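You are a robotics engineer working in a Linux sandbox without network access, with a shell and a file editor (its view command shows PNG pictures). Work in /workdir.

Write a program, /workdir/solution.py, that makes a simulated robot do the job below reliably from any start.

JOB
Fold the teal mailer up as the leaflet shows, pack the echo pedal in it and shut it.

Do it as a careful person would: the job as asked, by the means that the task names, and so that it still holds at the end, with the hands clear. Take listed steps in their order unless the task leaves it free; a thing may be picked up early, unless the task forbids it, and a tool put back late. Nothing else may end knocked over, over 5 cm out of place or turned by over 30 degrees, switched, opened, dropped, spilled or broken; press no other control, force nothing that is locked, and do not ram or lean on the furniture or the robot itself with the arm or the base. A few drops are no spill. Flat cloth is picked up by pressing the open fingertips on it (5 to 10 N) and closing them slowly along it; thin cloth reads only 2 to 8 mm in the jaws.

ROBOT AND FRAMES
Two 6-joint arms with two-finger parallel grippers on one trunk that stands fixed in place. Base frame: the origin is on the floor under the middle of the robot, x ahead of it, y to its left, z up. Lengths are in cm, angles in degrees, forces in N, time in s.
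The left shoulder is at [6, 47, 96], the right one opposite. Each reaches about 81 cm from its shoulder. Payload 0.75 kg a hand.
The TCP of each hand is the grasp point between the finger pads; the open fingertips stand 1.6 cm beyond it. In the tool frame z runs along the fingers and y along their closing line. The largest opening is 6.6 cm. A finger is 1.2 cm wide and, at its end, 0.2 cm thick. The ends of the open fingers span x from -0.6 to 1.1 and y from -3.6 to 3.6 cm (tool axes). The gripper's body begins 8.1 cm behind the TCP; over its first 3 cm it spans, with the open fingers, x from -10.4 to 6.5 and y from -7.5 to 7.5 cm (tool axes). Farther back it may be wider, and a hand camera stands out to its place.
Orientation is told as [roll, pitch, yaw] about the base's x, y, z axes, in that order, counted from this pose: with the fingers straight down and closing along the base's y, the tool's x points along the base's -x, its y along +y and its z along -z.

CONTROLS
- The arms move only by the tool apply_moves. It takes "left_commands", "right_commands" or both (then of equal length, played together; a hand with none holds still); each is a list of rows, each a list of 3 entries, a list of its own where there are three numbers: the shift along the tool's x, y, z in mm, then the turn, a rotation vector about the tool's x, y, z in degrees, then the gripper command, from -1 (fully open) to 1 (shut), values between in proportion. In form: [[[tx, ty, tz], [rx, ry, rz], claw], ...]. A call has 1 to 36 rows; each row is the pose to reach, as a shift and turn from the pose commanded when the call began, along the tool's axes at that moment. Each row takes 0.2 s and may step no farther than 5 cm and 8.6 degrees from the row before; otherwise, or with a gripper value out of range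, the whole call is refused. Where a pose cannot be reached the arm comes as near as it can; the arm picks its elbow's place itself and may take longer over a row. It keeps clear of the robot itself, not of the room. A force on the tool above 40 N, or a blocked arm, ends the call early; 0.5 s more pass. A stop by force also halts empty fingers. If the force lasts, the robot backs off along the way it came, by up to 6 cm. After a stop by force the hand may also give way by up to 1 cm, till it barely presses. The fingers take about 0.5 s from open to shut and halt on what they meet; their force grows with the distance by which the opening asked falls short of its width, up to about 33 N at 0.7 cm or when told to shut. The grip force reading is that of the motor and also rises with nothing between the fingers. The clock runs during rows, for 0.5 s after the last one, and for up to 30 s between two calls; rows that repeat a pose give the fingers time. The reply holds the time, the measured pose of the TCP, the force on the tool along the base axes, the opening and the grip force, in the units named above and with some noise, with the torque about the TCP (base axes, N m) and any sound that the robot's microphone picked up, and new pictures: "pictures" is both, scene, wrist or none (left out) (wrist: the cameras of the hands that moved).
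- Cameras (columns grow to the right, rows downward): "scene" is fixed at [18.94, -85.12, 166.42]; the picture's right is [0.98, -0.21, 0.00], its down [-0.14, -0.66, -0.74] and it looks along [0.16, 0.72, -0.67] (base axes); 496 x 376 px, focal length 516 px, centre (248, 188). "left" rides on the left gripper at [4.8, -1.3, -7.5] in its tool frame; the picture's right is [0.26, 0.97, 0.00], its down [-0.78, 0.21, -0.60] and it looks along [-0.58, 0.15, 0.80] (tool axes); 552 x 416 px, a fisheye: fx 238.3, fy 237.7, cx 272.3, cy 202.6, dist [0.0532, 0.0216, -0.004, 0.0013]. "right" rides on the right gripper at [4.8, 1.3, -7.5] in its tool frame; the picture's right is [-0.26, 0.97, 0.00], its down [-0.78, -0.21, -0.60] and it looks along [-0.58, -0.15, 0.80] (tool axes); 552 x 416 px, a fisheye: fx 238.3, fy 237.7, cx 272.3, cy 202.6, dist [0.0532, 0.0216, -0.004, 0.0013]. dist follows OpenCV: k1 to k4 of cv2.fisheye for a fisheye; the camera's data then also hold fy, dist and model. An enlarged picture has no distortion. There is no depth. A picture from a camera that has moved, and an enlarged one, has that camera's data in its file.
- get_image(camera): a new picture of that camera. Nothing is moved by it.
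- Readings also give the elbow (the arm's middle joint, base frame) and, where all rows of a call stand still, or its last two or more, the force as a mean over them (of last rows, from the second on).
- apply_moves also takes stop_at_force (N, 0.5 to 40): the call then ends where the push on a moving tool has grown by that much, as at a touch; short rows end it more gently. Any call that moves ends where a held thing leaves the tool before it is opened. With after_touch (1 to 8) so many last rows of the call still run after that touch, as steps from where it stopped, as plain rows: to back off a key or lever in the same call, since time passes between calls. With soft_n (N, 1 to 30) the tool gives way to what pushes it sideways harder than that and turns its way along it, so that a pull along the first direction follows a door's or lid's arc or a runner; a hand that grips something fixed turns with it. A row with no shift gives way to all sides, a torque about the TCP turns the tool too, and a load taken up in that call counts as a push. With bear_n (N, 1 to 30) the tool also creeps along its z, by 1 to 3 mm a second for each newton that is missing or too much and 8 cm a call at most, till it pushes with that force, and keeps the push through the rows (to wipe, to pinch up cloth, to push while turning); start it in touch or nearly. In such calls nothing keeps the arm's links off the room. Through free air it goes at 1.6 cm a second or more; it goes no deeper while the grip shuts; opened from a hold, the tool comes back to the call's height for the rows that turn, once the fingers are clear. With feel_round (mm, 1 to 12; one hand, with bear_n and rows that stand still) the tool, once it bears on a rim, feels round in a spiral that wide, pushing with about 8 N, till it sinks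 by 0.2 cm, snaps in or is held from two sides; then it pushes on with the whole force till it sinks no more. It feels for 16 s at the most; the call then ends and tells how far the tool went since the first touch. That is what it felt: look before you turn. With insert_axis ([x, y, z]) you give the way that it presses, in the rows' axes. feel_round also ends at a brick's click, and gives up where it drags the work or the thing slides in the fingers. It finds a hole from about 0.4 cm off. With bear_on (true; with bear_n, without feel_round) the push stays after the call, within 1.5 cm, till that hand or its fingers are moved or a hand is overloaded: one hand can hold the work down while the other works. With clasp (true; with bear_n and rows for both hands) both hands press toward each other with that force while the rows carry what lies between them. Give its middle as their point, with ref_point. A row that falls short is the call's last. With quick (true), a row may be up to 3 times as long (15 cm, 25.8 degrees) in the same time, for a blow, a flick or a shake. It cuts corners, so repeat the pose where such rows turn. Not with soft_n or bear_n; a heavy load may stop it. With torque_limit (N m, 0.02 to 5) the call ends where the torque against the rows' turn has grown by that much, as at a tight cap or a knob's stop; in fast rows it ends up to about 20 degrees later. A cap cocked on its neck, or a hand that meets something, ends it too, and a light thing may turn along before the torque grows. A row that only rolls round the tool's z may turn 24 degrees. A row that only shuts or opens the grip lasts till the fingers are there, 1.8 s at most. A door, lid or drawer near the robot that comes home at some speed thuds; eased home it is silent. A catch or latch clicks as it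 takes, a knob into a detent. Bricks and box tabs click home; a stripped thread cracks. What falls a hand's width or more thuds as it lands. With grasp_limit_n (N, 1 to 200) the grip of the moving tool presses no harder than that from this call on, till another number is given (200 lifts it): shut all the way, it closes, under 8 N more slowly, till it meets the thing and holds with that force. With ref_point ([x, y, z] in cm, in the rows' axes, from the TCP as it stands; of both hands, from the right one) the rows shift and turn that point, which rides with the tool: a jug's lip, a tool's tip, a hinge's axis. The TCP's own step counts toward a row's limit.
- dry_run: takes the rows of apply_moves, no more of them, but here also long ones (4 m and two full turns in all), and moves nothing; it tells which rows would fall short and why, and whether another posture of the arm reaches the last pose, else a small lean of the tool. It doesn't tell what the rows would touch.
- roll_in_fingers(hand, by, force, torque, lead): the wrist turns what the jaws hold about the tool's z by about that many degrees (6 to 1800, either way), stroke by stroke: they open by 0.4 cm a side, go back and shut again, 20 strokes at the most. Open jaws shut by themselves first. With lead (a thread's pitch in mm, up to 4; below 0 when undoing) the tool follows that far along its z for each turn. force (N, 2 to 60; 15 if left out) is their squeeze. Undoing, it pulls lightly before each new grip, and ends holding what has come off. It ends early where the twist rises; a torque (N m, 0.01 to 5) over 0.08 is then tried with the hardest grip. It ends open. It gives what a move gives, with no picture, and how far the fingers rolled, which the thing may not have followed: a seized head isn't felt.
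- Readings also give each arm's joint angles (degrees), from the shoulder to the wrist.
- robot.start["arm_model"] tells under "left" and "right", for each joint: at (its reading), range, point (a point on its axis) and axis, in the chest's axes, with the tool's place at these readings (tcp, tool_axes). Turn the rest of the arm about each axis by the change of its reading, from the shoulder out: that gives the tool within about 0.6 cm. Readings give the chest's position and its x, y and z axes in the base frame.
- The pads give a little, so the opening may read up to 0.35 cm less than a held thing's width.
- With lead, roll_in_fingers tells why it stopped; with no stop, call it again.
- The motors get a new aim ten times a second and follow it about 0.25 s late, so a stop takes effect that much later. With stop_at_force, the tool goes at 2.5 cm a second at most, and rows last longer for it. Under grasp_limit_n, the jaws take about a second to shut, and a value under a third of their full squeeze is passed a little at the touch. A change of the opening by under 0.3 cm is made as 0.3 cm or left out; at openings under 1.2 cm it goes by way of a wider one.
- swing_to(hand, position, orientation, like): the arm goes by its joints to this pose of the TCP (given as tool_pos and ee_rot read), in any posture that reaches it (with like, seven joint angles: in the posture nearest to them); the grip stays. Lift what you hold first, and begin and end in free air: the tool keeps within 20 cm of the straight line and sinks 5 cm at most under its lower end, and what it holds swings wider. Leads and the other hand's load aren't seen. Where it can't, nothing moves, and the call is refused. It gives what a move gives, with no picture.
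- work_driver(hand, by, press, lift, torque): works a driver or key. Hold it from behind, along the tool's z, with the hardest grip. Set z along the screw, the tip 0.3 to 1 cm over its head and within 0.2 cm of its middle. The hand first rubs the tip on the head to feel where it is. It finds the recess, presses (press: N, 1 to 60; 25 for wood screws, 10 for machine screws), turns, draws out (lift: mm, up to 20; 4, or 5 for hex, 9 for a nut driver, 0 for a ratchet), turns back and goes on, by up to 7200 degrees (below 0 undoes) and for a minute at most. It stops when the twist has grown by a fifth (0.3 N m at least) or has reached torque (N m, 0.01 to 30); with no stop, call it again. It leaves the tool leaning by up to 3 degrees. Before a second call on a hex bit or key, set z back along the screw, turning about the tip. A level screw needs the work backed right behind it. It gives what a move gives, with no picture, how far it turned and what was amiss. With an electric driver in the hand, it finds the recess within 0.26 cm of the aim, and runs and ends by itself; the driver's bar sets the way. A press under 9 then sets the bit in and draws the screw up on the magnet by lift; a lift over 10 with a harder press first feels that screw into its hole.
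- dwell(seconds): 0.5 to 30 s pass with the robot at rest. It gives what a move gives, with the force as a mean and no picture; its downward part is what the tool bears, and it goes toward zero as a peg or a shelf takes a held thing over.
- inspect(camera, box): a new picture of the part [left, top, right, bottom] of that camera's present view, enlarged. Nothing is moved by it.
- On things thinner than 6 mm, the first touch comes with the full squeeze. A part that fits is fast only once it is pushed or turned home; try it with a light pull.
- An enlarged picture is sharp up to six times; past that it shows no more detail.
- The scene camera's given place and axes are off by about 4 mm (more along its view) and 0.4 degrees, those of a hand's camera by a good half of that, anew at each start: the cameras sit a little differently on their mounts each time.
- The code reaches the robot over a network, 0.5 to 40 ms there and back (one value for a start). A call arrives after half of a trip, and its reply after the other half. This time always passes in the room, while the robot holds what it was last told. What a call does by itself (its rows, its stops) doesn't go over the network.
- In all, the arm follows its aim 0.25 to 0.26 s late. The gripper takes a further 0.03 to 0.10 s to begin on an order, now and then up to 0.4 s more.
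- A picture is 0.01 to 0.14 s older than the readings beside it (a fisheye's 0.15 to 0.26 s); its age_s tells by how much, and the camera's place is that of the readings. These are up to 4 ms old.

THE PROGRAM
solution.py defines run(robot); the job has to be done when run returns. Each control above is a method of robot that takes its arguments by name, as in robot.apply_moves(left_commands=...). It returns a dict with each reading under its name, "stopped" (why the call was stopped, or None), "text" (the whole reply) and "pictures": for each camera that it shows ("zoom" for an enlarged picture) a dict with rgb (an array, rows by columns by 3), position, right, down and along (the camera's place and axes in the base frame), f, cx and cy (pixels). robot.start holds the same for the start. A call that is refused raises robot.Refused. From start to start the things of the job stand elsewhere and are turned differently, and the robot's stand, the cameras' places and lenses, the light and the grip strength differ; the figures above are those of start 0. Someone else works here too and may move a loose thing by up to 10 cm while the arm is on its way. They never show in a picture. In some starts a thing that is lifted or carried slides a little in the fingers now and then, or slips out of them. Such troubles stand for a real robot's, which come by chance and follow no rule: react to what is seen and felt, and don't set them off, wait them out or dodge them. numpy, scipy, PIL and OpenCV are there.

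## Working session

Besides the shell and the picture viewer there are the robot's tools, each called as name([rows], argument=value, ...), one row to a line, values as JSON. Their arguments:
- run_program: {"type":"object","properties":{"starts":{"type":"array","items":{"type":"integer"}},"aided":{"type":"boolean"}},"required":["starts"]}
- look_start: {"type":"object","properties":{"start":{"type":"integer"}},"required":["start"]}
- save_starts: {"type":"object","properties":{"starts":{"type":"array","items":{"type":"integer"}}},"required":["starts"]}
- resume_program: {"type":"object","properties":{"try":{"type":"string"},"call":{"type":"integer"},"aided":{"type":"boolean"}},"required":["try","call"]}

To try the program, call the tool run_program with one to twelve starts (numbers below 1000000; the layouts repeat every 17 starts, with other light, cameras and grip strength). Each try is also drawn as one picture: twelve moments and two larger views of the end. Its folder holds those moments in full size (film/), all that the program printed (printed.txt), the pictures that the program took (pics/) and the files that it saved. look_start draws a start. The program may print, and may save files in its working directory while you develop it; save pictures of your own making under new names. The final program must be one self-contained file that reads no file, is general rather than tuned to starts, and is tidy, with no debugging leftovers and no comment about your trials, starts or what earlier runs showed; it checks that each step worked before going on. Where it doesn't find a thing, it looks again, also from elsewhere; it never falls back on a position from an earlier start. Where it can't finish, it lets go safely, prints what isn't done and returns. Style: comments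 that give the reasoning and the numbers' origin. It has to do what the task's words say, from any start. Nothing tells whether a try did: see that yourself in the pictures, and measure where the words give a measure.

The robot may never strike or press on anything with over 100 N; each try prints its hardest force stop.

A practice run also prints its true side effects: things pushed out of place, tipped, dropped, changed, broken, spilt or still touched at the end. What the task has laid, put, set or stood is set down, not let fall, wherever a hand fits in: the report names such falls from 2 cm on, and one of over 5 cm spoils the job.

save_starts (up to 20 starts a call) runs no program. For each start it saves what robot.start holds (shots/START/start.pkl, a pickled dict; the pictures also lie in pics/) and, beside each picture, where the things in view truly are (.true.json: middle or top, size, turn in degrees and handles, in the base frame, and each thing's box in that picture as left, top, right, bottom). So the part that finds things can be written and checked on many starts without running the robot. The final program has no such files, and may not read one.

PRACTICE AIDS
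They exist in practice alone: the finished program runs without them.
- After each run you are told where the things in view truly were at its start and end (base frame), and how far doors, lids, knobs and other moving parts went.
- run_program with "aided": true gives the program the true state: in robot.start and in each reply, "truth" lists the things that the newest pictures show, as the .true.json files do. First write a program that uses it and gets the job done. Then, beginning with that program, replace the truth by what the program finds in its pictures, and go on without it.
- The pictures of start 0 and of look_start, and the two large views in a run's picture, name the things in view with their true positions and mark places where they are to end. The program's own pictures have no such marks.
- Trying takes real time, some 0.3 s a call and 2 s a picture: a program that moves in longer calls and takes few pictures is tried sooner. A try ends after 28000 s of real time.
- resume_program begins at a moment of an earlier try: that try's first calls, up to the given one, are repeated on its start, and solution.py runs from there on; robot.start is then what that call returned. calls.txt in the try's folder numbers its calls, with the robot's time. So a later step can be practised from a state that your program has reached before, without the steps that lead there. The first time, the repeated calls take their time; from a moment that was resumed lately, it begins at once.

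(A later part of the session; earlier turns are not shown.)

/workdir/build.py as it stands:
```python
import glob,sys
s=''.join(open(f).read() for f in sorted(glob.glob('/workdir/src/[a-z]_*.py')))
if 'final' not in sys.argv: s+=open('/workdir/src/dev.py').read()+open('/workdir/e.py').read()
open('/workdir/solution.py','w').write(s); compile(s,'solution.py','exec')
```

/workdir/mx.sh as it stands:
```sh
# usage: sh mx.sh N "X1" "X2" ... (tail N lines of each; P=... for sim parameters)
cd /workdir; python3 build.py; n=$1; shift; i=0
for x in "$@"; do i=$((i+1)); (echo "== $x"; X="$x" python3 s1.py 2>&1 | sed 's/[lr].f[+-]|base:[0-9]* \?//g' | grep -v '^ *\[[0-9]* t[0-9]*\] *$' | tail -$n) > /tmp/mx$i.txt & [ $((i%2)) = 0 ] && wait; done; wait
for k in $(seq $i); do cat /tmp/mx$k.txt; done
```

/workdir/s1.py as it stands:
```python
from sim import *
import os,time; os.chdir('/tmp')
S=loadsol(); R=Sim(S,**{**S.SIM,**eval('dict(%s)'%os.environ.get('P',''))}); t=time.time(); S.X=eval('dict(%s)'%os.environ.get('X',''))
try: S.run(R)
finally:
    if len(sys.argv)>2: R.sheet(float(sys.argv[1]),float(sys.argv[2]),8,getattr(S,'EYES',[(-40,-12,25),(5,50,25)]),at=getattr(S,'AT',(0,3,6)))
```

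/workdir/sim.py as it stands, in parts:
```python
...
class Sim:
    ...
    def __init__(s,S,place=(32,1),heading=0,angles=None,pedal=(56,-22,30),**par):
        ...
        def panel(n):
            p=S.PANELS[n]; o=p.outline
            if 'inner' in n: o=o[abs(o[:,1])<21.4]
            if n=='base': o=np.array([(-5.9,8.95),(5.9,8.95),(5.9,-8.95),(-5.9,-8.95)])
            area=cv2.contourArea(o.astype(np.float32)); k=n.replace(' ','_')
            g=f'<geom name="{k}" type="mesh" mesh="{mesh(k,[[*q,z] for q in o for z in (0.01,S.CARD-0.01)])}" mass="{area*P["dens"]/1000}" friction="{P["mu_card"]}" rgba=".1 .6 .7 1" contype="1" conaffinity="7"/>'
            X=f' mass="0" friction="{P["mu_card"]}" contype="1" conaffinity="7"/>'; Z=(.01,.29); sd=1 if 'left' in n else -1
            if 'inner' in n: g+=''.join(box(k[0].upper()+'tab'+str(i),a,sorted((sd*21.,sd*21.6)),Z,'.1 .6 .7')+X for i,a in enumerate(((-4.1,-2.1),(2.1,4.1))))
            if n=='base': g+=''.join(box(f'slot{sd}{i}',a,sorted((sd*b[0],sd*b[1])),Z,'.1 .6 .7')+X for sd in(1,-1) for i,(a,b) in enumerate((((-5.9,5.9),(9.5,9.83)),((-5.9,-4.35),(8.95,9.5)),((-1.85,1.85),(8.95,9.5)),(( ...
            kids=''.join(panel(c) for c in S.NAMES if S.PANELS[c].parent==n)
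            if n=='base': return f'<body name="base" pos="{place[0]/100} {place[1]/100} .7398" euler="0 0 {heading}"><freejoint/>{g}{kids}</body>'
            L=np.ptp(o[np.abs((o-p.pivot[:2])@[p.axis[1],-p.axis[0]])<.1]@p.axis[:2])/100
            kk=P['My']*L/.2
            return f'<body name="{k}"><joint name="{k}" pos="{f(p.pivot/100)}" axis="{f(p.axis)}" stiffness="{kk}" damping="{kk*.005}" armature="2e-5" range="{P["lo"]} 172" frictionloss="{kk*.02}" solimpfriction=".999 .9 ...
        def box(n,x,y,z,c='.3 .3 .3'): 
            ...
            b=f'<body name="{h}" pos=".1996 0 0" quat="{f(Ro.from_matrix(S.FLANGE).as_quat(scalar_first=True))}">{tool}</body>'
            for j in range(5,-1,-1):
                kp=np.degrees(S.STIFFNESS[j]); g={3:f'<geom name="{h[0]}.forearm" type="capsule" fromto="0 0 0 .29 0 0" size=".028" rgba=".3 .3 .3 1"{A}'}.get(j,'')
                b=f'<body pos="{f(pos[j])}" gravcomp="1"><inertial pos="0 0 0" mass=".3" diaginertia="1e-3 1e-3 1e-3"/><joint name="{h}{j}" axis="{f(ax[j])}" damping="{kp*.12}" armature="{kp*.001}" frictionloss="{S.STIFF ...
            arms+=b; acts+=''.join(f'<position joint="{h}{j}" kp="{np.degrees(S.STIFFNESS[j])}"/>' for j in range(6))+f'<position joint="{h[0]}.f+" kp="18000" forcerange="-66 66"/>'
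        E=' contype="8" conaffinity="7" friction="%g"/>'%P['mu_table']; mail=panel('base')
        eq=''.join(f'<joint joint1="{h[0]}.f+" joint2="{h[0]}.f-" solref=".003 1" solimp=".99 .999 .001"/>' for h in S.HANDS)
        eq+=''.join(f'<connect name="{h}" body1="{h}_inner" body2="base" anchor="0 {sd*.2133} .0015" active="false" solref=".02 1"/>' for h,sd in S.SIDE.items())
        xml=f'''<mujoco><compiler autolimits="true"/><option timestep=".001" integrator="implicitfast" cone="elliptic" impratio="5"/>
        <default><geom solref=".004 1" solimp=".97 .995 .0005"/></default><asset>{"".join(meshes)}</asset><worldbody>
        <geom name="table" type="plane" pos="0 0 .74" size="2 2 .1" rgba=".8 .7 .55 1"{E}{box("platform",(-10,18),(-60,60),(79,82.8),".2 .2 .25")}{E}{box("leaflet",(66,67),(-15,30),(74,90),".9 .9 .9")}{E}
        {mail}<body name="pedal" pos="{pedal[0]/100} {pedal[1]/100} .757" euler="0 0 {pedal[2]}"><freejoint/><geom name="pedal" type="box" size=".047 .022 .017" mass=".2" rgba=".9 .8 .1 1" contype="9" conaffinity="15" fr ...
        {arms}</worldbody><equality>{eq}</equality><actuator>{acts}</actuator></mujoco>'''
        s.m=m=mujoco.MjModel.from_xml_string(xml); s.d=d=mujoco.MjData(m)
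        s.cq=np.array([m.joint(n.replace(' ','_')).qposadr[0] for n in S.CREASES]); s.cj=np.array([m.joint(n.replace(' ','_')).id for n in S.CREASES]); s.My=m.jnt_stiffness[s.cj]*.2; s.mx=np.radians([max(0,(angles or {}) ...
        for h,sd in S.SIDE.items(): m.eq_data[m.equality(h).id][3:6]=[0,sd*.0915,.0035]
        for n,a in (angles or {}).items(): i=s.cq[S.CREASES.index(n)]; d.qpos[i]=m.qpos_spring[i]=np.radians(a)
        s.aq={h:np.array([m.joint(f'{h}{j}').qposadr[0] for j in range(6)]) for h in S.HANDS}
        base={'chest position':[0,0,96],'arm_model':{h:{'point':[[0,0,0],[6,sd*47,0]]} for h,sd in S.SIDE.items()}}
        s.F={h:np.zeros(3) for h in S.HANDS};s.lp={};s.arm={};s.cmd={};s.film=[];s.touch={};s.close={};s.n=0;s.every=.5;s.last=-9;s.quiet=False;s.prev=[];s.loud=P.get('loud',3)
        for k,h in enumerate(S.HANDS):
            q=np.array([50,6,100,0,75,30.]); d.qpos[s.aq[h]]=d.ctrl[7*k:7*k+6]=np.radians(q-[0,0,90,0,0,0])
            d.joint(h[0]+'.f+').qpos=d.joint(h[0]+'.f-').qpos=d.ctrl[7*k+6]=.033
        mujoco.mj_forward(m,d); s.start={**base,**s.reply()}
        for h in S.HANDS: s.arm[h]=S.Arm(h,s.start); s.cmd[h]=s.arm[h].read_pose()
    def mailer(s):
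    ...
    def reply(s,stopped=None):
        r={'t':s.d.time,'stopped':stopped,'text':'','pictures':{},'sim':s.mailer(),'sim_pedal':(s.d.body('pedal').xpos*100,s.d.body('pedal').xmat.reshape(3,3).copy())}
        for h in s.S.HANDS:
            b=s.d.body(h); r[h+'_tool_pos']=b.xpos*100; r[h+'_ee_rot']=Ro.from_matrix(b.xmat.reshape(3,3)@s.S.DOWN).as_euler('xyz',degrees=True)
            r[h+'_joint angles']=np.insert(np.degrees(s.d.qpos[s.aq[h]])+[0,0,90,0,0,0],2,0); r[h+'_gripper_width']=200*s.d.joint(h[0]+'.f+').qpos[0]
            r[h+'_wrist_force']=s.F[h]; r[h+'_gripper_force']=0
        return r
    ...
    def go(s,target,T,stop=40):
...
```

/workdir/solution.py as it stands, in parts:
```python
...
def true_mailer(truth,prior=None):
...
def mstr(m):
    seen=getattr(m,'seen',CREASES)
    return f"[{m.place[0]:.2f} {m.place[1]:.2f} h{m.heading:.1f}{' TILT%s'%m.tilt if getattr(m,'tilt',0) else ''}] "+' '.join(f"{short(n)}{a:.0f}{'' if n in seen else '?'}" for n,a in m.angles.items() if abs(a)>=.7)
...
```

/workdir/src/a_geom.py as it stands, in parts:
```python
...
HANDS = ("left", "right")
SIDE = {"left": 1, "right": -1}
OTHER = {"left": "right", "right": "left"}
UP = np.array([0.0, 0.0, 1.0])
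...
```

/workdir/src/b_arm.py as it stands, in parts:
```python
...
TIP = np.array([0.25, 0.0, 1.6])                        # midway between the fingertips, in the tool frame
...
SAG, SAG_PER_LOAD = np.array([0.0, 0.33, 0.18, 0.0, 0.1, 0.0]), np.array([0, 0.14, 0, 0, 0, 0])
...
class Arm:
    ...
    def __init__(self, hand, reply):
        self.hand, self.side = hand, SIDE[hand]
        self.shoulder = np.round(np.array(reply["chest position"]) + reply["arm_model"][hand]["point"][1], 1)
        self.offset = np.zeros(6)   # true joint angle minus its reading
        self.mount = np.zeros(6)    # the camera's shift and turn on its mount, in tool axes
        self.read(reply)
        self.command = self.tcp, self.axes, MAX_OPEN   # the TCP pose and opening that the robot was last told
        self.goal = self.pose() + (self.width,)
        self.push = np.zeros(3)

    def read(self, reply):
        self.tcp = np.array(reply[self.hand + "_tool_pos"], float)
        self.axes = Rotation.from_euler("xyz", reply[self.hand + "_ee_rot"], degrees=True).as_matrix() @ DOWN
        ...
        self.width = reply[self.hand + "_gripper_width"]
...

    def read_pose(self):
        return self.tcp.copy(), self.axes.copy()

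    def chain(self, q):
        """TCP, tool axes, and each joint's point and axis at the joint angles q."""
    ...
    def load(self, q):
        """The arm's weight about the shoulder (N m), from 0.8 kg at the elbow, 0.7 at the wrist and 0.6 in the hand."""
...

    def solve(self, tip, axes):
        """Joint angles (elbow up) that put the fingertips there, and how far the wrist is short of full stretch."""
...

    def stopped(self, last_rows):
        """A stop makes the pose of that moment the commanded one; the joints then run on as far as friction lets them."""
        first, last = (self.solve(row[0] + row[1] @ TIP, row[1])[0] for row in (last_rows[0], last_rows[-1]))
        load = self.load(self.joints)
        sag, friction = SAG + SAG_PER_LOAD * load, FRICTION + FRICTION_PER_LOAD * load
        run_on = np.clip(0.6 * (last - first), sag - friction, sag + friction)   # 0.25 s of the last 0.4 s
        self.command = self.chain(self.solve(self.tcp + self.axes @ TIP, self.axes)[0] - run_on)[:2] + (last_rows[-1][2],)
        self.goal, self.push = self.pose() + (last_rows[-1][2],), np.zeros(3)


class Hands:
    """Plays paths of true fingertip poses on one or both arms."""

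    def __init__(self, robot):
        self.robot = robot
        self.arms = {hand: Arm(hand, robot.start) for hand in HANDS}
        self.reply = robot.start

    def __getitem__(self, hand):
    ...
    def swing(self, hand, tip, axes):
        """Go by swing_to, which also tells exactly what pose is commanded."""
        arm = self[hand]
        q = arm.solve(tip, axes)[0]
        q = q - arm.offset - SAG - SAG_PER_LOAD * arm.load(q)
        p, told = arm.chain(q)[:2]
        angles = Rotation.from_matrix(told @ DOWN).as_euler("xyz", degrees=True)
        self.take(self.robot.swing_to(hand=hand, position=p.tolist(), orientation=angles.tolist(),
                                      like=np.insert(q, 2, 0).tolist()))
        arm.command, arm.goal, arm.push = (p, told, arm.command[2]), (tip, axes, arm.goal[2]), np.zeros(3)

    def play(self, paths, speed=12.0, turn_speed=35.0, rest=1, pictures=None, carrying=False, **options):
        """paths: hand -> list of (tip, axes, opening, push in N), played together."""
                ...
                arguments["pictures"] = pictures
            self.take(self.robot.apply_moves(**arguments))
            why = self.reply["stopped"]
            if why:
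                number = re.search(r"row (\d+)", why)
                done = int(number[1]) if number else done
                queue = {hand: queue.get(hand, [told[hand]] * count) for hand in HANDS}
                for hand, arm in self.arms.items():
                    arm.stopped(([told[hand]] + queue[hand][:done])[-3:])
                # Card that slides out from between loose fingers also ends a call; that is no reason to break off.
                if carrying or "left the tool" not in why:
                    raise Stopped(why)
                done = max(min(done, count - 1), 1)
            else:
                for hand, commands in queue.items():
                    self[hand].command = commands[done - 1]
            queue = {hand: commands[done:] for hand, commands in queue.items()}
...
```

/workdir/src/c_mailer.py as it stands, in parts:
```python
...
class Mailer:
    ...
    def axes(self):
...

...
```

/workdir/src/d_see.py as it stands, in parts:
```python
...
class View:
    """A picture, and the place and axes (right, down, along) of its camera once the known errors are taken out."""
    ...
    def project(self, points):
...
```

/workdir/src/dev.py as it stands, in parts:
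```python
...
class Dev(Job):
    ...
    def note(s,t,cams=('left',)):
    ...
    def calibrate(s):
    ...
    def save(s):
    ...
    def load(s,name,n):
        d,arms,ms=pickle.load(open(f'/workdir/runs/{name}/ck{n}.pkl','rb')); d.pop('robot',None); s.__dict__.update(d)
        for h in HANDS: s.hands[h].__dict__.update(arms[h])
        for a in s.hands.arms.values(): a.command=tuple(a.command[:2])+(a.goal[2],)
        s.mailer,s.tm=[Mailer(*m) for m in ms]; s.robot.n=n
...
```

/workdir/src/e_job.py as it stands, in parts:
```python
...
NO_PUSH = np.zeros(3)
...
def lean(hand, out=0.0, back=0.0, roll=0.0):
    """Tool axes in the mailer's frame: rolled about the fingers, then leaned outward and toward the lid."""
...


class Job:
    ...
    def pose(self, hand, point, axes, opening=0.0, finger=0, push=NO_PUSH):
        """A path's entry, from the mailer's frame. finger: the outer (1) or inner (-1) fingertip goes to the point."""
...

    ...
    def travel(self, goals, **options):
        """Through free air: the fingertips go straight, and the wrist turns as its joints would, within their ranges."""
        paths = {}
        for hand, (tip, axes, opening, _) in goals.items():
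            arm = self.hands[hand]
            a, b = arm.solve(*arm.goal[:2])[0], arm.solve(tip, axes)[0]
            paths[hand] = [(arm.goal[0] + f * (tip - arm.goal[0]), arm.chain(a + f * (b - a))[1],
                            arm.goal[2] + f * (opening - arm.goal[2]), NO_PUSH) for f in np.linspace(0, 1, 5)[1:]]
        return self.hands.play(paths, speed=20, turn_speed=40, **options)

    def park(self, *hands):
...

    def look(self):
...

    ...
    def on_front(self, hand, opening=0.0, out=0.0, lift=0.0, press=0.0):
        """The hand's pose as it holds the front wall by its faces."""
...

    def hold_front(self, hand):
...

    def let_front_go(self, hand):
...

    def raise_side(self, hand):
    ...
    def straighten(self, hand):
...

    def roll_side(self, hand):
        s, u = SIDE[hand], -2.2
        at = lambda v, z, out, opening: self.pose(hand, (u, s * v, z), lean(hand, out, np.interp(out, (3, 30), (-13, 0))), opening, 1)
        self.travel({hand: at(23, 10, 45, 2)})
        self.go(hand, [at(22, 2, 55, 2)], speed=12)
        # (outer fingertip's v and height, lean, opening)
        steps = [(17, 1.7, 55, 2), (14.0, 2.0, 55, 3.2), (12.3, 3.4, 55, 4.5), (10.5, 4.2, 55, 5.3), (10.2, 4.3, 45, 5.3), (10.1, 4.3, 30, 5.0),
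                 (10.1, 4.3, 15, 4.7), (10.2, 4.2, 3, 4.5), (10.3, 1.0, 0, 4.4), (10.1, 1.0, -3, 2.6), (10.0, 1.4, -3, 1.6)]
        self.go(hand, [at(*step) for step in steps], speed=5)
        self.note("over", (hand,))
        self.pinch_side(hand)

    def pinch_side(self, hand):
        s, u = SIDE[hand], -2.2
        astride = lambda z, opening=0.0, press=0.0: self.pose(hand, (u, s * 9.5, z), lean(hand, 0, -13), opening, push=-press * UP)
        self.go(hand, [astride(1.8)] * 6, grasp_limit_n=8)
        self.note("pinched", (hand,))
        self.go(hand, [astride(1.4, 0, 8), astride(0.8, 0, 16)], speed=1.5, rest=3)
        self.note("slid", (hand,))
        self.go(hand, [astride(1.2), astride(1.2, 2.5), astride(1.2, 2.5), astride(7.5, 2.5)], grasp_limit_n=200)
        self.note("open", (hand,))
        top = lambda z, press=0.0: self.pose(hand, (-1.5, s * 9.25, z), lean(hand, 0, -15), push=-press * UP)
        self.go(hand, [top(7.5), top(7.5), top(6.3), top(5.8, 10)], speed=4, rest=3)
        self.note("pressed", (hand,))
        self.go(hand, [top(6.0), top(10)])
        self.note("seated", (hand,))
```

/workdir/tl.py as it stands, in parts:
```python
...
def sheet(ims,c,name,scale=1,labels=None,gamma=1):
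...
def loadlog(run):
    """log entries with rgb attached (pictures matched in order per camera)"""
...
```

```bash
cd /workdir
python3 - <<'E'
s=open('src/b_arm.py').read()
a=s.index("    def stopped(self"); b=s.index("class Hands:")
s=s[:a]+'''    def stopped(self, opening):
        """After a stop the command is known only to within the joints' friction, till the next swing."""
        q = self.solve(self.tcp + self.axes @ TIP, self.axes)[0]
        self.command = self.chain(q - 0.8 * (SAG + SAG_PER_LOAD * self.load(q)))[:2] + (opening,)
        self.goal, self.push, self.sure = self.pose() + (opening,), np.zeros(3), False


'''+s[b:]
s=s.replace("arm.stopped(([told[hand]] + queue[hand][:done])[-3:])","arm.stopped(queue[hand][done - 1][2])")
s=s.replace("        self.push = np.zeros(3)\n\n    def read(","        self.push, self.sure = np.zeros(3), False\n\n    def read(")
s=s.replace("(tip, axes, arm.goal[2]), np.zeros(3)\n","(tip, axes, arm.goal[2]), np.zeros(3)\n        arm.sure = True\n")
s=s.replace('''    def read_pose(self):
        return self.tcp.copy(), self.axes.copy()

''','')
open('src/b_arm.py','w').write(s)
s=open('sim.py').read()
s=s.replace("s.cmd[h]=s.arm[h].read_pose()","s.cmd[h]=s.arm[h].command[:2]").replace("frictionloss=\"{kk*.02}\"","frictionloss=\"{kk*.028}\"").replace('impratio="5"','impratio="10" noslip_iterations="{P.get("noslip",0)}"')
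open('sim.py','w').write(s)
s=open('src/e_job.py').read()
s=s.replace("        paths = {}\n        for hand, (tip, axes, opening, _) in goals.items():\n            arm = self.hands[hand]\n","        paths = {}\n        for hand, (tip, axes, opening, _) in goals.items():\n            arm = self.hands[hand]\n            if not arm.sure:\n                self.hands.swing(hand, *arm.goal[:2])\n")
open('src/e_job.py','w').write(s)
s=open('src/dev.py').read()
s=s.replace("a.command=tuple(a.command[:2])+(a.goal[2],)","a.command=tuple(a.command[:2])+(a.goal[2],); a.sure=arms[a.hand].get('sure',True)")
open('src/dev.py','w').write(s)
E
cat > e.py <<'E'
SIM=dict(place=(39.5,2.6),heading=-2,angles={'back':84,'front':82,'left back ear':86,'right back ear':86,'left front ear':86,'right front ear':86,'left outer':40},mu_card=1.,mu_finger=1.)
def roll(self,hand,mode=0,zh=4.2):
        s, u = SIDE[hand], -2.2; N=lambda t:self.note(t,(hand,))
        at = lambda v, z, out, opening,press=0: self.pose(hand, (u, s * v, z), lean(hand, out, np.interp(out, (8, 30), (-13, 0))), opening, 1,-press*UP)
        astride = lambda z, opening=0.0, press=0.0,out=0: self.pose(hand, (u, s * 9.5, z), lean(hand, out, -13), opening, push=-press * UP)
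        self.travel({hand: at(23, 10, 45, 2)})
        self.go(hand, [at(22, 2, 55, 2)], speed=12)
        steps = [(17, 1.7, 55, 2), (14.0, 2.0, 55, 3.2), (12.3, 3.4, 55, 4.5), (10.5, 4.2, 55, 5.3), (10.2, 4.3, 45, 5.3), (10.1, 4.3, 30, 5.0),
                 (10.1, 4.3, 15, 4.7), (10.1, 4.2, 3, 4.5)]
        self.go(hand, [at(*step) for step in steps], speed=5); N('over')
        self.go(hand, [at(10.1,3.0,2,3.9),at(10.1,2.3,1,3.4),at(10.1,0.8,0,3.2)], speed=4); N('deep')
        self.go(hand, [at(10.1,0.8,-3,2.4),astride(1.2,1.6,0,-4),astride(1.8,.7,0,-4),astride(2.0,.7,0,-4)], speed=3); N('shut')
        self.go(hand, [astride(2.0,0,0,-4),astride(zh,0,0,-4)], speed=3,grasp_limit_n=4); N('high')
        if mode==0:
            self.go(hand, [astride(zh)]*3,grasp_limit_n=12); N('firm')
            self.go(hand, [astride(zh-.5,0,10),astride(zh-1.2,0,20)],speed=1.5,rest=3); N('slid')
        else:
            self.go(hand, [astride(zh,0,0,-4)]*3,grasp_limit_n=20); N('firm')
            self.go(hand, [astride(zh,0,5,3),astride(zh-.2,0,10,10)],turn_speed=15,rest=3); N('turned')
        self.go(hand, [astride(zh-.5, 2.5),astride(zh-.5, 2.5), astride(7.5, 2.5)], grasp_limit_n=200); N('open')
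        top = lambda z, press=0.0: self.pose(hand, (-1.5, s * 9.25, z), lean(hand, 0, -15), push=-press * UP)
        self.travel({hand:top(8)})
        self.go(hand, [top(6.3), top(5.8, 10)], speed=4, rest=3); N('pressed')
        self.go(hand, [top(6.0), top(10)]); N('seated')
def steps(J):
    h='left'; o='right'
    if 'sim' in J.hands.reply: J.calibrate(); J.park(*HANDS); J.hold_front(o); J.go(o,[J.on_front(o,press=10)]); roll(J,h,**X); return
    J.load('028_start10',164)
    for h in HANDS:
        if h=='right': J.park(h); J.hold_front(OTHER[h]); J.raise_side(h); J.save()
        J.straighten(h); roll(J,h,int(h=='right')); J.let_front_go(OTHER[h]); J.look(); J.save()
E
P="noslip=3" sh mx.sh 14 mode=0 mode=1
```

```text
== mode=0
   [9 t22] Lback_ear|Ltop:3
9 over [39.5 2.6 h-2] front89 back81 l.O90 l.W55 l.I61 l.fe90 l.be91 r.fe86 r.be86
10 deep l.O88 l.W68 l.I88 l.be89
   [11 t26] Lback_ear|Linner:11 l.f+|Louter:7 Lfront_ear|Linner:4 Lback_ear|Ltop:11 l.f-|Linner:8 Ltab1|Lback_ear:5
11 shut TILT3 l.O90 l.W64 l.I116 tab[9.23 0.38] w0.86 g0
   [12 t28] front|Linner:4 l.dummy~lid=0.8 l.dummy~Lwing=0.9
12 high TILT7 front92 l.W62 l.I118 tab[9.22 0.4 ] w0.87 g0 l[-0.3 0.1 -0.7]F[ 1 -1 -3]
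13 firm [39.7 2.7 h-3] TILT7 tab[9.23 0.4 ] w0.85 g0 l[-0.2 0.1 -0.7]F[ 0 0 -3]
   [14 t32] Lfront_ear|Linner:4
14 slid tab[9.23 0.4 ] w0.84 g0
15 open front90 l.O48 l.W40 l.I76
   [17 t38] l.f+|Linner:6 l.f-|Linner:6 Lback_ear|Linner:15
17 pressed l.O51 l.I79 l.be96
18 seated l.I77 l.be94
== mode=1
   [9 t22] Lback_ear|Ltop:3
9 over [39.5 2.6 h-2] front89 back81 l.O90 l.W55 l.I61 l.fe90 l.be91 r.fe86 r.be86
10 deep l.O88 l.W68 l.I88 l.be89
   [11 t26] Lback_ear|Linner:11 l.f+|Louter:7 Lfront_ear|Linner:4 Lback_ear|Ltop:11 l.f-|Linner:8 Ltab1|Lback_ear:5
11 shut TILT3 l.O90 l.W64 l.I116 tab[9.23 0.38] w0.86 g0
   [12 t28] front|Linner:4 l.dummy~lid=0.8 l.dummy~Lwing=0.9
12 high TILT7 front92 l.W62 l.I118 tab[9.22 0.4 ] w0.87 g0 l[-0.3 0.1 -0.7]F[ 1 -1 -3]
   [13 t29] Lfront_ear|Linner:6
13 firm TILT6 tab[9.24 0.4 ] w0.83 g0 l[-0.3 0.2 -0.7]F[ 0 0 -4]
14 turned [39.3 2.9 h-2] TILT3 l.W74 l.I104 tab[8.94 0.29] w1.03 g0 l[-0.6 0.3 -1. ]F[ 2 -5 -1]
15 open front89 l.O50 l.W43 l.I72 l.be84
   [17 t38] l.f+|Linner:6 l.f-|Linner:6 Lback_ear|Linner:16
17 pressed l.O54 l.W39 l.I80 l.be92
18 seated l.I77 l.be90
```

```bash
cd /workdir; python3 - <<'E'
s=open('e.py').read()
a=s.index("        self.go(hand, [astride(2.0,0,0,-4)"); b=s.index("        top = lambda")
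s=s[:a]+'''        if mode==0:
            self.go(hand, [astride(2.0,0,0,0)]*2+[astride(0.8,0,3,0)], speed=1.5,grasp_limit_n=2); N('slid')
            self.go(hand, [astride(0.8, 1.3),astride(0.8, 2.5), astride(7.5, 2.5)], grasp_limit_n=200); N('open')
        else:
            self.go(hand, [astride(2.0,0,0,0)]*2+[astride(zh,0,0,0)], speed=3,grasp_limit_n=2); N('high')
            self.go(hand, [astride(zh)]*3,grasp_limit_n=12); N('firm')
            self.go(hand, [astride(zh-.5,0,10),astride(zh-1.2,0,20)],speed=1.5,rest=3); N('slid')
            self.go(hand, [astride(zh-.5, 2.5),astride(zh-.5, 2.5), astride(7.5, 2.5)], grasp_limit_n=200); N('open')
'''+s[b:]
s=s.replace("mu_card=1.,mu_finger=1.","mu_card=1.,mu_finger=1.5").replace("'back':84","'back':86")
open('e.py','w').write(s)
E
P="noslip=3" sh mx.sh 14 mode=0 mode=1
```

```text
== mode=0
   [5 t11] r.f+|front:29 r.f-|front:28
   [9 t22] Lback_ear|Ltop:6
9 over [39.6 2.6 h-2] front89 back83 l.O91 l.W88 l.I24 l.fe90 l.be90 r.fe86 r.be86
10 deep l.W90 l.I66 tab[6.87 0.56] w3.20 g0
   [11 t26] l.f+|Louter:8 l.f-|Linner:8
11 shut TILT4 front91 l.W75 l.I106 tab[9.24 0.27] w0.86 g0
12 slid front87 l.W83 l.I97 tab[9.18 0.17] w0.93 g0
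   [13 t30] Lfront_ear|Linner:6 Lback_ear|Linner:6
13 open tab[9.09 0.16] w2.50 g0
   [15 t34] Lback_ear|Ltop:10 l.f+|Ltop:6 l.f-|Ltop:6
15 pressed l.W93 l.I86 tab[9.09 0.04] w-0.15 g0
16 seated l.W86 l.I94 tab[9.09 0.14] w-0.15 g0
== mode=1
   [9 t22] Lback_ear|Ltop:6
9 over [39.6 2.6 h-2] front89 back83 l.O91 l.W88 l.I24 l.fe90 l.be90 r.fe86 r.be86
10 deep l.W90 l.I66 tab[6.87 0.56] w3.20 g0
   [11 t26] l.f+|Louter:8 l.f-|Linner:8
11 shut TILT4 front91 l.W75 l.I106 tab[9.24 0.27] w0.86 g0
   [12 t28] front|Ltop:4 l.dummy~Lwing=0.1 l.dummy~lid=0.0 l.dummy~flap=0.1
12 high [39.7 2.6 h-4] TILT7 back86 l.W72 l.I109 tab[9.22 0.3 ] w0.93 g0
13 firm TILT7 tab[9.24 0.3 ] w0.88 g0
   [14 t32] front|Ltop:3 Lfront_ear|Linner:4 Lback_ear|Linner:3
14 slid tab[9.23 0.3 ] w0.86 g0
15 open front89 back83 l.W74 l.I103 tab[8.84 0.3 ] w2.50 g0
   [17 t38] Ltab0|base:7 Ltab1|base:7 l.f+|Ltop:3 l.f+|Linner:4 l.f-|Linner:4
17 pressed tab[8.88 0.28] w-0.15 g0
18 seated tab[8.88 0.29] w-0.15 g0
```

resume_program(try="028_start10", call=164, aided=true)

```text
start 10: the program ran to its end; ended at 402 s after 49 calls; force stops 1, the hardest at 40 N; side effects: pedal box front is still touched; pedal box right roll is still touched; pedal box right inner is still touched; picture: runs/033_start10/film.png
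truly, at the start (base frame, cm): teal mailer middle [31.6, -4.0, 74.1], turned -71.0 degrees; echo pedal middle [60.5, -25.0, 76.1], turned 32.0 degrees; teal mailer inside top [32.0, -3.9, 74.3], turned -71.0 degrees; teal mailer left back ear middle [35.7, 10.2, 74.1], turned to 0.0 degrees (shut 90.0, open 0.0); teal mailer left outer wall middle [27.5, 7.9, 74.1], turned to -0.0 degrees (shut 90.0, open 0.0); teal mailer left wall top middle [26.5, 10.8, 74.1], turned to 0.0 degrees (shut 90.0, open 0.0); teal mailer left inner wall middle [25.5, 13.7, 74.1], turned to 0.0 degrees (shut 90.0, open 0.0); teal mailer left lid wing middle [44.4, 11.8, 74.1], turned to 0.0 degrees (shut 90.0, open 0.0); teal mailer back wall middle [39.8, -1.2, 74.1], turned to -0.0 degrees (shut 90.0, open 0.0); teal mailer lid middle [47.8, 1.6, 74.1], turned to -0.0 degrees (shut 90.0, open 0.0); teal mailer left front ear middle [19.6, 4.7, 74.1], turned to -0.0 degrees (shut 90.0, open 0.0); teal mailer right inner wall middle [37.7, -21.7, 74.1], turned to 0.0 degrees (shut 90.0, open 0.0); teal mailer right wall top middle [36.7, -18.8, 74.1], turned to 0.0 degrees (shut 90.0, open 0.0); teal mailer front wall middle [23.4, -6.8, 74.1], turned to 0.0 degrees (shut 90.0, open 0.0); teal mailer right outer wall middle [35.7, -15.9, 74.1], turned to -0.0 degrees (shut 90.0, open 0.0); teal mailer right front ear middle [27.5, -18.2, 74.1], turned to -0.0 degrees (shut 90.0, open 0.0)
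truly, at the end (base frame, cm): teal mailer middle [41.0, 4.8, 74.1], turned -83.0 degrees; echo pedal middle [60.5, -25.0, 76.1], turned 32.0 degrees; teal mailer inside top [41.4, 4.9, 74.3], turned -83.0 degrees; teal mailer right wall top middle [42.2, -4.7, 80.0], turned to 21.0 degrees (shut 90.0, open 0.0); teal mailer front wall middle [35.2, 4.1, 76.9], turned to 90.9 degrees (shut 90.0, open 0.0); teal mailer right inner wall middle [42.1, -3.5, 82.8], turned to -0.0 degrees (shut 90.0, open 0.0); teal mailer right outer wall middle [42.2, -4.9, 76.9], turned to 91.3 degrees (shut 90.0, open 0.0); teal mailer right front ear middle [38.6, -3.9, 76.7], turned to 115.7 degrees (shut 90.0, open 0.0); teal mailer left inner wall middle [39.9, 13.9, 77.0], turned to 95.3 degrees (shut 90.0, open 0.0); teal mailer left wall top middle [39.9, 14.3, 79.7], turned to 83.9 degrees (shut 90.0, open 0.0); teal mailer left outer wall middle [39.8, 14.6, 76.9], turned to 89.5 degrees (shut 90.0, open 0.0); teal mailer right back ear middle [45.7, -3.6, 77.0], turned to 102.8 degrees (shut 90.0, open 0.0); teal mailer left back ear middle [43.4, 14.7, 77.0], turned to 89.5 degrees (shut 90.0, open 0.0); teal mailer right lid wing middle [49.3, -4.9, 85.5], turned to 3.1 degrees (shut 90.0, open 0.0); teal mailer back wall middle [47.2, 5.6, 76.9], turned to 84.5 degrees (shut 90.0, open 0.0); teal mailer lid middle [48.1, 5.7, 85.3], turned to -1.2 degrees (shut 90.0, open 0.0)
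truly, parts that move: teal mailer left back ear turns from 90 (shut) to 0 (open) degrees: 0 at the start, 0 to 89.8 on the way, 89.5 at the end; teal mailer left outer wall turns from 90 (shut) to 0 (open) degrees: -0 at the start, -0 to 90.3 on the way, 89.5 at the end; teal mailer left wall top turns from 90 (shut) to 0 (open) degrees: 0 at the start, 0 to 94.3 on the way, 83.9 at the end; teal mailer left inner wall turns from 90 (shut) to 0 (open) degrees: 0 at the start, 0 to 109.4 on the way, 95.3 at the end; teal mailer left lid wing turns from 90 (shut) to 0 (open) degrees: 0 at the start, 0 to 8.3 on the way, 1.4 at the end; teal mailer back wall turns from 90 (shut) to 0 (open) degrees: -0 at the start, -0 to 92.3 on the way, 84.5 at the end; teal mailer lid turns from 90 (shut) to 0 (open) degrees: -0 at the start, -1.2 to 6.5 on the way, -1.2 at the end; teal mailer left front ear turns from 90 (shut) to 0 (open) degrees: -0 at the start, -0 to 89.8 on the way, 89.5 at the end
168 back [39.4 2.6 h-2] TILT3 front92 back92 lid6 l.O39 l.fe86 l.be88 l.wg8 r.fe84 r.be89
170 left front90 back84 lid1 l.be86 l.wg2
174 over l.O90 l.W86 l.I24 l.fe90 l.be90
176 deep back85 l.W94 l.I61
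178 shut l.W71 l.I109 tab[9.2 0.3] w0.89 g18.2
180 slid l.W77 l.I103 tab[9.2  0.23] w0.86 g16.9
182 open tab[9.08 0.24] w2.54 g0.2
  >> 184 heard: click, click
185 pressed l.W84 l.I95 tab[9.08 0.15] w0.00 g25.8
187 seated tab[9.08 0.16] w0.00 g25.9
192 sync [39.47 2.67 h-1.7] front90 back84 lid1 l.O90 l.W84 l.I95 l.fe90? l.be90 l.wg2 r.fe84 r.be89
saved at call 192
198 under [39.6 2.9 h-2] TILT1
202 raised r.O78 r.W6 r.I5 r.fe89
204 rest r.O40 r.W1 r.I1 r.fe86
saved at call 204
208 back TILT1 back91 lid6 r.wg9
210 left TILT1 lid1 r.wg1
  STOP 213 row 27 (right hand): the force on the tool passed its limit
GIVEUP stopped in row 27 (right hand): the force on the tool passed
```

```bash
cd /workdir
python3 - <<'E'
from tl import *
import solution as S
log=loadlog('runs/033_start10')
print([k for k in log[20][2].keys() if k not in log[19][2]], log[20][2]['text'][-200:], log[20][2].get('heard'))
m=None
for i,(n,a,r) in enumerate(log):
    if r.get('truth'):
        m=S.true_mailer(r['truth'],m)
        if i+164>=204: print(i+164,S.mstr(m))
print(log[-1][2]['text'][-620:])
print(len(log[-1][1]['right_commands']))
fs=sorted(glob.glob('runs/033_start10/film/*')); print(fs[-4:])
E
```

```text
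['heard'] 1]
left joints allow a turn about the tool's z of: [240.0, -110.0]
chest position: [-0.02, 0.0, 96.01]
chest axes: [[1.0, 0.0, 0.0003], [0.0, 1.0, 0.0001], [-0.0003, -0.0001, 1.0]]
heard: click, click click, click
204 [39.58 2.81 h-1.0] front90 back84 lid1 l.O90 l.W84 l.I95 l.fe90? l.be90 l.wg1 r.O40 r.W1 r.I1 r.fe86 r.be89?
205 [39.58 2.81 h-1.0] front90 back84 lid1 l.O90 l.W84 l.I95 l.fe90? l.be90 l.wg1 r.O40 r.W1 r.I1 r.fe86 r.be89?
206 [39.58 2.80 h-1.0] front90 back84 lid1 l.O90 l.W84 l.I95 l.fe90? l.be90 l.wg1 r.O40? r.W1? r.I1 r.fe86 r.be89
207 [39.46 2.77 h-1.1 TILT1] front91 back91 lid6 l.O90 l.W84 l.I95 l.fe90? l.be90 l.wg1? r.O39 r.W1 r.I1 r.fe86? r.be89 r.wg9
208 [39.49 2.77 h-1.2 TILT1] front91 back91 lid6 l.O90 l.W84 l.I95 l.fe90 l.be90 l.wg1? r.O39 r.W1 r.I1 r.fe86? r.be89 r.wg9
209 [39.51 2.77 h-1.3 TILT1] front91 back91 lid1 l.O90 l.W84 l.I95 l.fe90 l.be90 l.wg1 r.O40 r.W1 r.I1 r.fe87 r.be89? r.wg1
210 [39.51 2.77 h-1.3 TILT1] front91 back91 lid1 l.O90 l.W84 l.I95 l.fe90 l.be90 l.wg1 r.O40 r.W1 r.I1 r.fe87 r.be89? r.wg1
211 [39.52 2.76 h-1.3 TILT1] front91 back91 lid1 l.O90 l.W84 l.I95 l.fe90 l.be90 l.wg1 r.O40 r.W1 r.I1 r.fe87 r.be89? r.wg1
212 [39.54 2.76 h-1.3 TILT1] front91 back91 lid1 l.O90 l.W84 l.I95 l.fe90 l.be90 l.wg1? r.O39 r.W1 r.I1 r.fe87 r.be89 r.wg1?
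213 [41.03 4.84 h7.1] front91 back84 lid-1 l.O90 l.W84 l.I95 l.fe90 l.be90 l.wg1? r.O91 r.W21 r.fe116 r.be103 r.wg3
_rot: [9.9, -8.6, -6.3]
right_wrist_force: [2.7, 0.4, 5.7]
right_torque: [0.07, -0.06, 0.15]
right_gripper_width: 4.55
right_gripper_force: 0.1
right_joint angles: [49.1, 35.0, 0.0, 88.4, -1.9, 43.6, 55.8]
right_elbow: [20.49, -30.32, 117.11]
right joints allow a turn about the tool's z of: [120.0, -230.0]
chest position: [-0.02, 0.0, 96.01]
chest axes: [[1.0, 0.0001, 0.0002], [-0.0001, 1.0, 0.0], [-0.0002, 0.0, 1.0]]
stops so far: 1, the hardest at 40 N
stopped in row 27 (right hand): the force on the tool passed its limit at 40 N (the readings are from after the stop); the commanded pose is now the measured one
28
['runs/033_start10/film/08_380s.png', 'runs/033_start10/film/09_402s.png', 'runs/033_start10/film/10_402s.png', 'runs/033_start10/film/11_402s.png']
```

View /workdir/runs/033_start10/film.png

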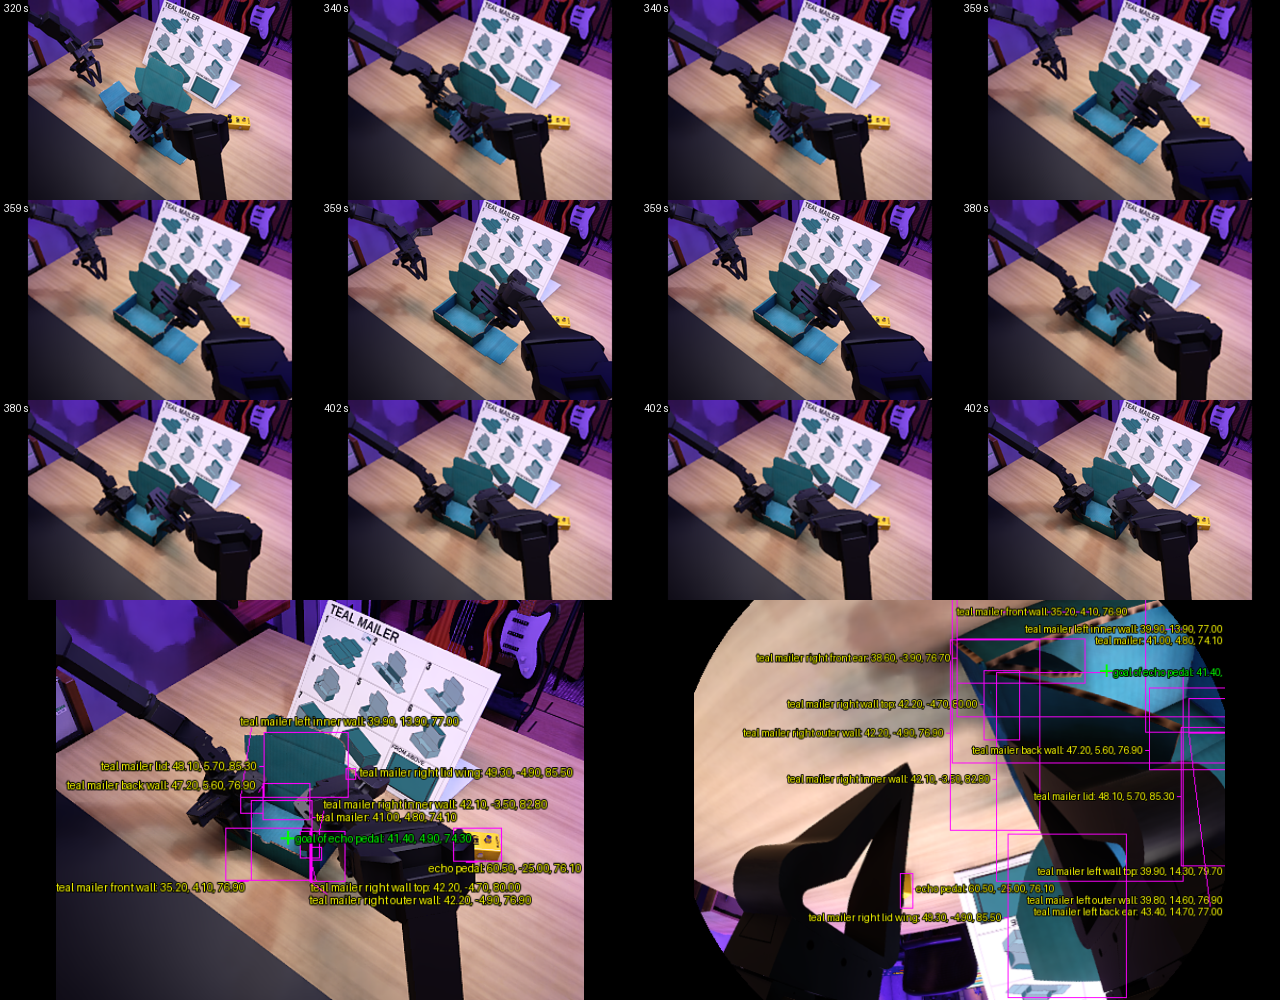

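```bash
cd /workdir; python3 - <<'E'
from tl import *
log=loadlog('runs/033_start10')
for i,(n,a,r) in enumerate(log):
    c=i+164; h='left'
    if 175<=c<=186 and n!='get_image': print(c,n,r.get('t'),r.get(h+'_gripper_width'),r.get(h+'_gripper_force'),r.get(h+'_wrist_force'),r.get(h+'_tool_pos'), [round(3.3*(1-x[2]),2) for x in a.get(h+'_commands',[])])
E
```

```text
175 apply_moves 341.8 3.14 0.3 [-2.3, 1.8, 0.4] [37.3, 11.48, 76.68] [4.2, 3.9, 3.4, 3.3, 3.2, 3.2, 3.2]
177 apply_moves 343.7 0.89 18.2 [-0.6, -1.9, -4.9] [36.95, 12.61, 76.99] [2.4, 2.0, 1.6, 0.7, 0.7, 0.7, 0.7]
179 apply_moves 345.9 0.86 16.9 [-3.0, 2.3, 10.7] [37.18, 12.62, 76.85] [0.0, 0.0, 0.0, 0.0, 0.0, 0.0, 0.0, 0.0]
181 apply_moves 347.9 2.54 0.2 [-2.5, 2.7, -2.3] [36.97, 12.71, 82.94] [1.3, 2.5, 2.5, 2.5, 2.5, 2.5, 2.5]
183 apply_moves 349.7 0.0 25.5 [-0.3, 0.2, -0.4] [37.85, 12.39, 83.57] [1.88, 1.25, 0.63, 0.0, 0.0, 0.0]
184 apply_moves 352.0 0.0 25.8 [-1.9, 3.1, 9.2] [37.83, 12.5, 81.55] [0.0, 0.0, 0.0, 0.0, 0.0, 0.0, 0.0, 0.0, 0.0]
186 apply_moves 353.8 0.0 25.9 [-1.2, 3.0, -1.1] [37.85, 12.42, 85.43] [0.0, 0.0, 0.0, 0.0, 0.0, 0.0]
```

```bash
cd /workdir
python3 - <<'E'
s=open('src/e_job.py').read()
s=s[:s.index("    def roll_side")]+'''    def roll_side(self, hand):
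        s, u = SIDE[hand], -2.2
        at = lambda v, z, out, opening: self.pose(hand, (u, s * v, z), lean(hand, out, np.interp(out, (8, 30), (-13, 0))), opening, 1)
        astride = lambda z, opening, out=0.0, press=0.0: self.pose(hand, (u, s * 9.5, z), lean(hand, out, -13), opening, push=-press * UP)
        self.travel({hand: at(23, 10, 45, 2)})
        self.go(hand, [at(22, 2, 55, 2)], speed=12)
        # (outer fingertip's v and height, lean, opening)
        steps = [(17, 1.7, 55, 2), (14.0, 2.0, 55, 3.2), (12.3, 3.4, 55, 4.5), (10.5, 4.2, 55, 5.3), (10.2, 4.3, 45, 5.3), (10.1, 4.3, 30, 5.0),
                 (10.1, 4.3, 15, 4.7), (10.1, 4.2, 3, 4.5)]
        self.go(hand, [at(*step) for step in steps], speed=5)
        self.note("over", (hand,))
        self.go(hand, [at(10.1, 3.0, 2, 3.9), at(10.1, 2.3, 1, 3.4), at(10.1, 0.8, 0, 3.2)], speed=4)
        self.go(hand, [at(10.1, 0.8, -3, 2.4), astride(1.2, 1.6, -4), astride(1.8, 0.7, -4), astride(2.0, 0.7, -4)], speed=3)
        self.note("shut", (hand,))
        self.go(hand, [astride(1.6, 0.7), astride(1.2, 0.7, 0, 14)], speed=1.5, rest=3)
        self.note("slid", (hand,))
        self.go(hand, [astride(1.0, 1.3, 0, 3), astride(1.0, 2.5), astride(7.5, 2.5)])

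    def seat_side(self, hand):
        top = lambda z, press=0.0: self.pose(hand, (-1.5, SIDE[hand] * 9.25, z), lean(hand, 0, -15), push=-press * UP)
        self.travel({hand: top(8)})
        self.go(hand, [top(6.3), top(5.8, 12)], speed=4, rest=3)
        self.note("pressed", (hand,))
        self.go(hand, [top(6.0), top(10)])
'''
open('src/e_job.py','w').write(s)
E
cat > e.py <<'E'
def steps(J):
    J.load('033_start10',204); h='right'
    J.roll_side(h); J.seat_side(h); J.let_front_go(OTHER[h]); J.look(); J.save()
    # pictures of the pedal
    P=np.array([60.5,-25,74.])+J.bias
    for d,a in (((-14,-4,16),(10,-25,0)),((-4,-2,14),(0,-5,0))):
        J.travel({h:(P+d,lean(h,*a),6.6,NO_PUSH)}); V=View(J.robot.get_image(camera=h)['pictures'][h],J.hands[h]); c=V.project(P+(0,0,2)); n=60
        J.robot.inspect(camera=h,box=[float(x) for x in (c[0]-n*1.33,c[1]-n,c[0]+n*1.33,c[1]+n)])
    J.park(h); J.save()
E
python3 build.py
```

```text
(no output)
```

resume_program(try="033_start10", call=204, aided=true)

```text
start 10: the program ran to its end; ended at 419 s after 26 calls; force stops 0; side effects: none; picture: runs/034_start10/film.png
truly, at the start (base frame, cm): teal mailer middle [31.6, -4.0, 74.1], turned -71.0 degrees; echo pedal middle [60.5, -25.0, 76.1], turned 32.0 degrees; teal mailer inside top [32.0, -3.9, 74.3], turned -71.0 degrees; teal mailer left back ear middle [35.7, 10.2, 74.1], turned to 0.0 degrees (shut 90.0, open 0.0); teal mailer left outer wall middle [27.5, 7.9, 74.1], turned to -0.0 degrees (shut 90.0, open 0.0); teal mailer left wall top middle [26.5, 10.8, 74.1], turned to 0.0 degrees (shut 90.0, open 0.0); teal mailer left inner wall middle [25.5, 13.7, 74.1], turned to 0.0 degrees (shut 90.0, open 0.0); teal mailer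 left lid wing middle [44.4, 11.8, 74.1], turned to 0.0 degrees (shut 90.0, open 0.0); teal mailer back wall middle [39.8, -1.2, 74.1], turned to -0.0 degrees (shut 90.0, open 0.0); teal mailer lid middle [47.8, 1.6, 74.1], turned to -0.0 degrees (shut 90.0, open 0.0); teal mailer left front ear middle [19.6, 4.7, 74.1], turned to -0.0 degrees (shut 90.0, open 0.0); teal mailer right inner wall middle [37.7, -21.7, 74.1], turned to 0.0 degrees (shut 90.0, open 0.0); teal mailer right wall top middle [36.7, -18.8, 74.1], turned to 0.0 degrees (shut 90.0, open 0.0); teal mailer front wall middle [23.4, -6.8, 74.1], turned to 0.0 degrees (shut 90.0, open 0.0); teal mailer right outer wall middle [35.7, -15.9, 74.1], turned to -0.0 degrees (shut 90.0, open 0.0); teal mailer right front ear middle [27.5, -18.2, 74.1], turned to -0.0 degrees (shut 90.0, open 0.0)
truly, at the end (base frame, cm): teal mailer middle [39.5, 2.8, 74.1], turned -92.0 degrees; echo pedal middle [60.5, -25.0, 76.1], turned 32.0 degrees; teal mailer inside top [39.9, 2.8, 74.3], turned -92.0 degrees; teal mailer left lid wing middle [46.5, 13.3, 85.5], turned to 1.4 degrees (shut 90.0, open 0.0); teal mailer left wall top middle [39.8, 12.3, 79.7], turned to 84.1 degrees (shut 90.0, open 0.0); teal mailer right lid wing middle [46.0, -8.1, 85.5], turned to 0.0 degrees (shut 90.0, open 0.0); teal mailer left front ear middle [36.5, 12.4, 76.8], turned to 89.5 degrees (shut 90.0, open 0.0); teal mailer left outer wall middle [39.8, 12.6, 76.9], turned to 89.5 degrees (shut 90.0, open 0.0); teal mailer left inner wall middle [39.8, 11.9, 77.0], turned to 95.1 degrees (shut 90.0, open 0.0); teal mailer tuck flap middle [46.8, 2.6, 93.5], turned to -0.0 degrees (shut 90.0, open 0.0); teal mailer right wall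 top middle [39.3, -6.8, 79.7], turned to 88.9 degrees (shut 90.0, open 0.0); teal mailer left back ear middle [43.3, 12.2, 77.0], turned to 89.5 degrees (shut 90.0, open 0.0); teal mailer lid middle [46.3, 2.6, 85.4], turned to 0.9 degrees (shut 90.0, open 0.0); teal mailer right outer wall middle [39.3, -7.1, 76.9], turned to 89.5 degrees (shut 90.0, open 0.0); teal mailer right inner wall middle [39.3, -6.4, 77.0], turned to 90.3 degrees (shut 90.0, open 0.0); teal mailer front wall middle [33.6, 2.9, 76.9], turned to 89.8 degrees (shut 90.0, open 0.0)
truly, parts that move: teal mailer left back ear turns from 90 (shut) to 0 (open) degrees: 0 at the start, 0 to 89.8 on the way, 89.5 at the end; teal mailer left outer wall turns from 90 (shut) to 0 (open) degrees: -0 at the start, -0 to 90.3 on the way, 89.5 at the end; teal mailer left wall top turns from 90 (shut) to 0 (open) degrees: 0 at the start, 0 to 94.3 on the way, 84.1 at the end; teal mailer left inner wall turns from 90 (shut) to 0 (open) degrees: 0 at the start, 0 to 109.4 on the way, 95.1 at the end; teal mailer left lid wing turns from 90 (shut) to 0 (open) degrees: 0 at the start, 0 to 8.3 on the way, 1.4 at the end; teal mailer back wall turns from 90 (shut) to 0 (open) degrees: -0 at the start, -0 to 92.3 on the way, 85.3 at the end; teal mailer lid turns from 90 (shut) to 0 (open) degrees: -0 at the start, -0.6 to 6.5 on the way, 0.9 at the end; teal mailer left front ear turns from 90 (shut) to 0 (open) degrees: -0 at the start, -0 to 89.8 on the way, 89.5 at the end
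208 over [39.6 2.8 h-1] front90 back85 l.O90 l.W84 l.I95 l.fe90 l.be90 r.O90 r.W92 r.I18 r.fe90 r.be90
211 shut lid2 r.W70 r.I110 tab[9.2  0.31] w0.89 g11.6
  >> 212 heard: click, click
213 slid r.W81 r.I100 tab[9.2  0.19] w0.89 g10.2
217 pressed r.W90 r.I90 tab[9.18 0.07] w0.00 g25.1
223 sync [39.53 2.77 h-1.5] front90 back85 lid1 l.O90 l.W84 l.I95 l.fe90? l.be90 l.wg1 r.O90 r.W89 r.I90 r.fe90? r.be90?
saved at call 223
saved at call 230
```

```bash
cd /workdir
python3 - <<'E'
from tl import *
fs=sorted(glob.glob('runs/034_start10/pics/*.png'))[-4:]
print(fs)
sheet(fs,2,'m1.png',.9)
log=loadlog('runs/034_start10')
print([t for t in log[-2][2].get('truth',[]) if 'echo' in t['name']])
E
```

```text
['runs/034_start10/pics/274_right.png', 'runs/034_start10/pics/275_zoom.png', 'runs/034_start10/pics/277_right.png', 'runs/034_start10/pics/278_zoom.png']
[{'name': 'echo pedal', 'centre': [60.5, -25.0, 76.1], 'size': [4.4, 9.4, 4.3], 'yaw': 32.0, 'tilt': 0, 'foot_top_z': [74.0, 78.3]}]
```

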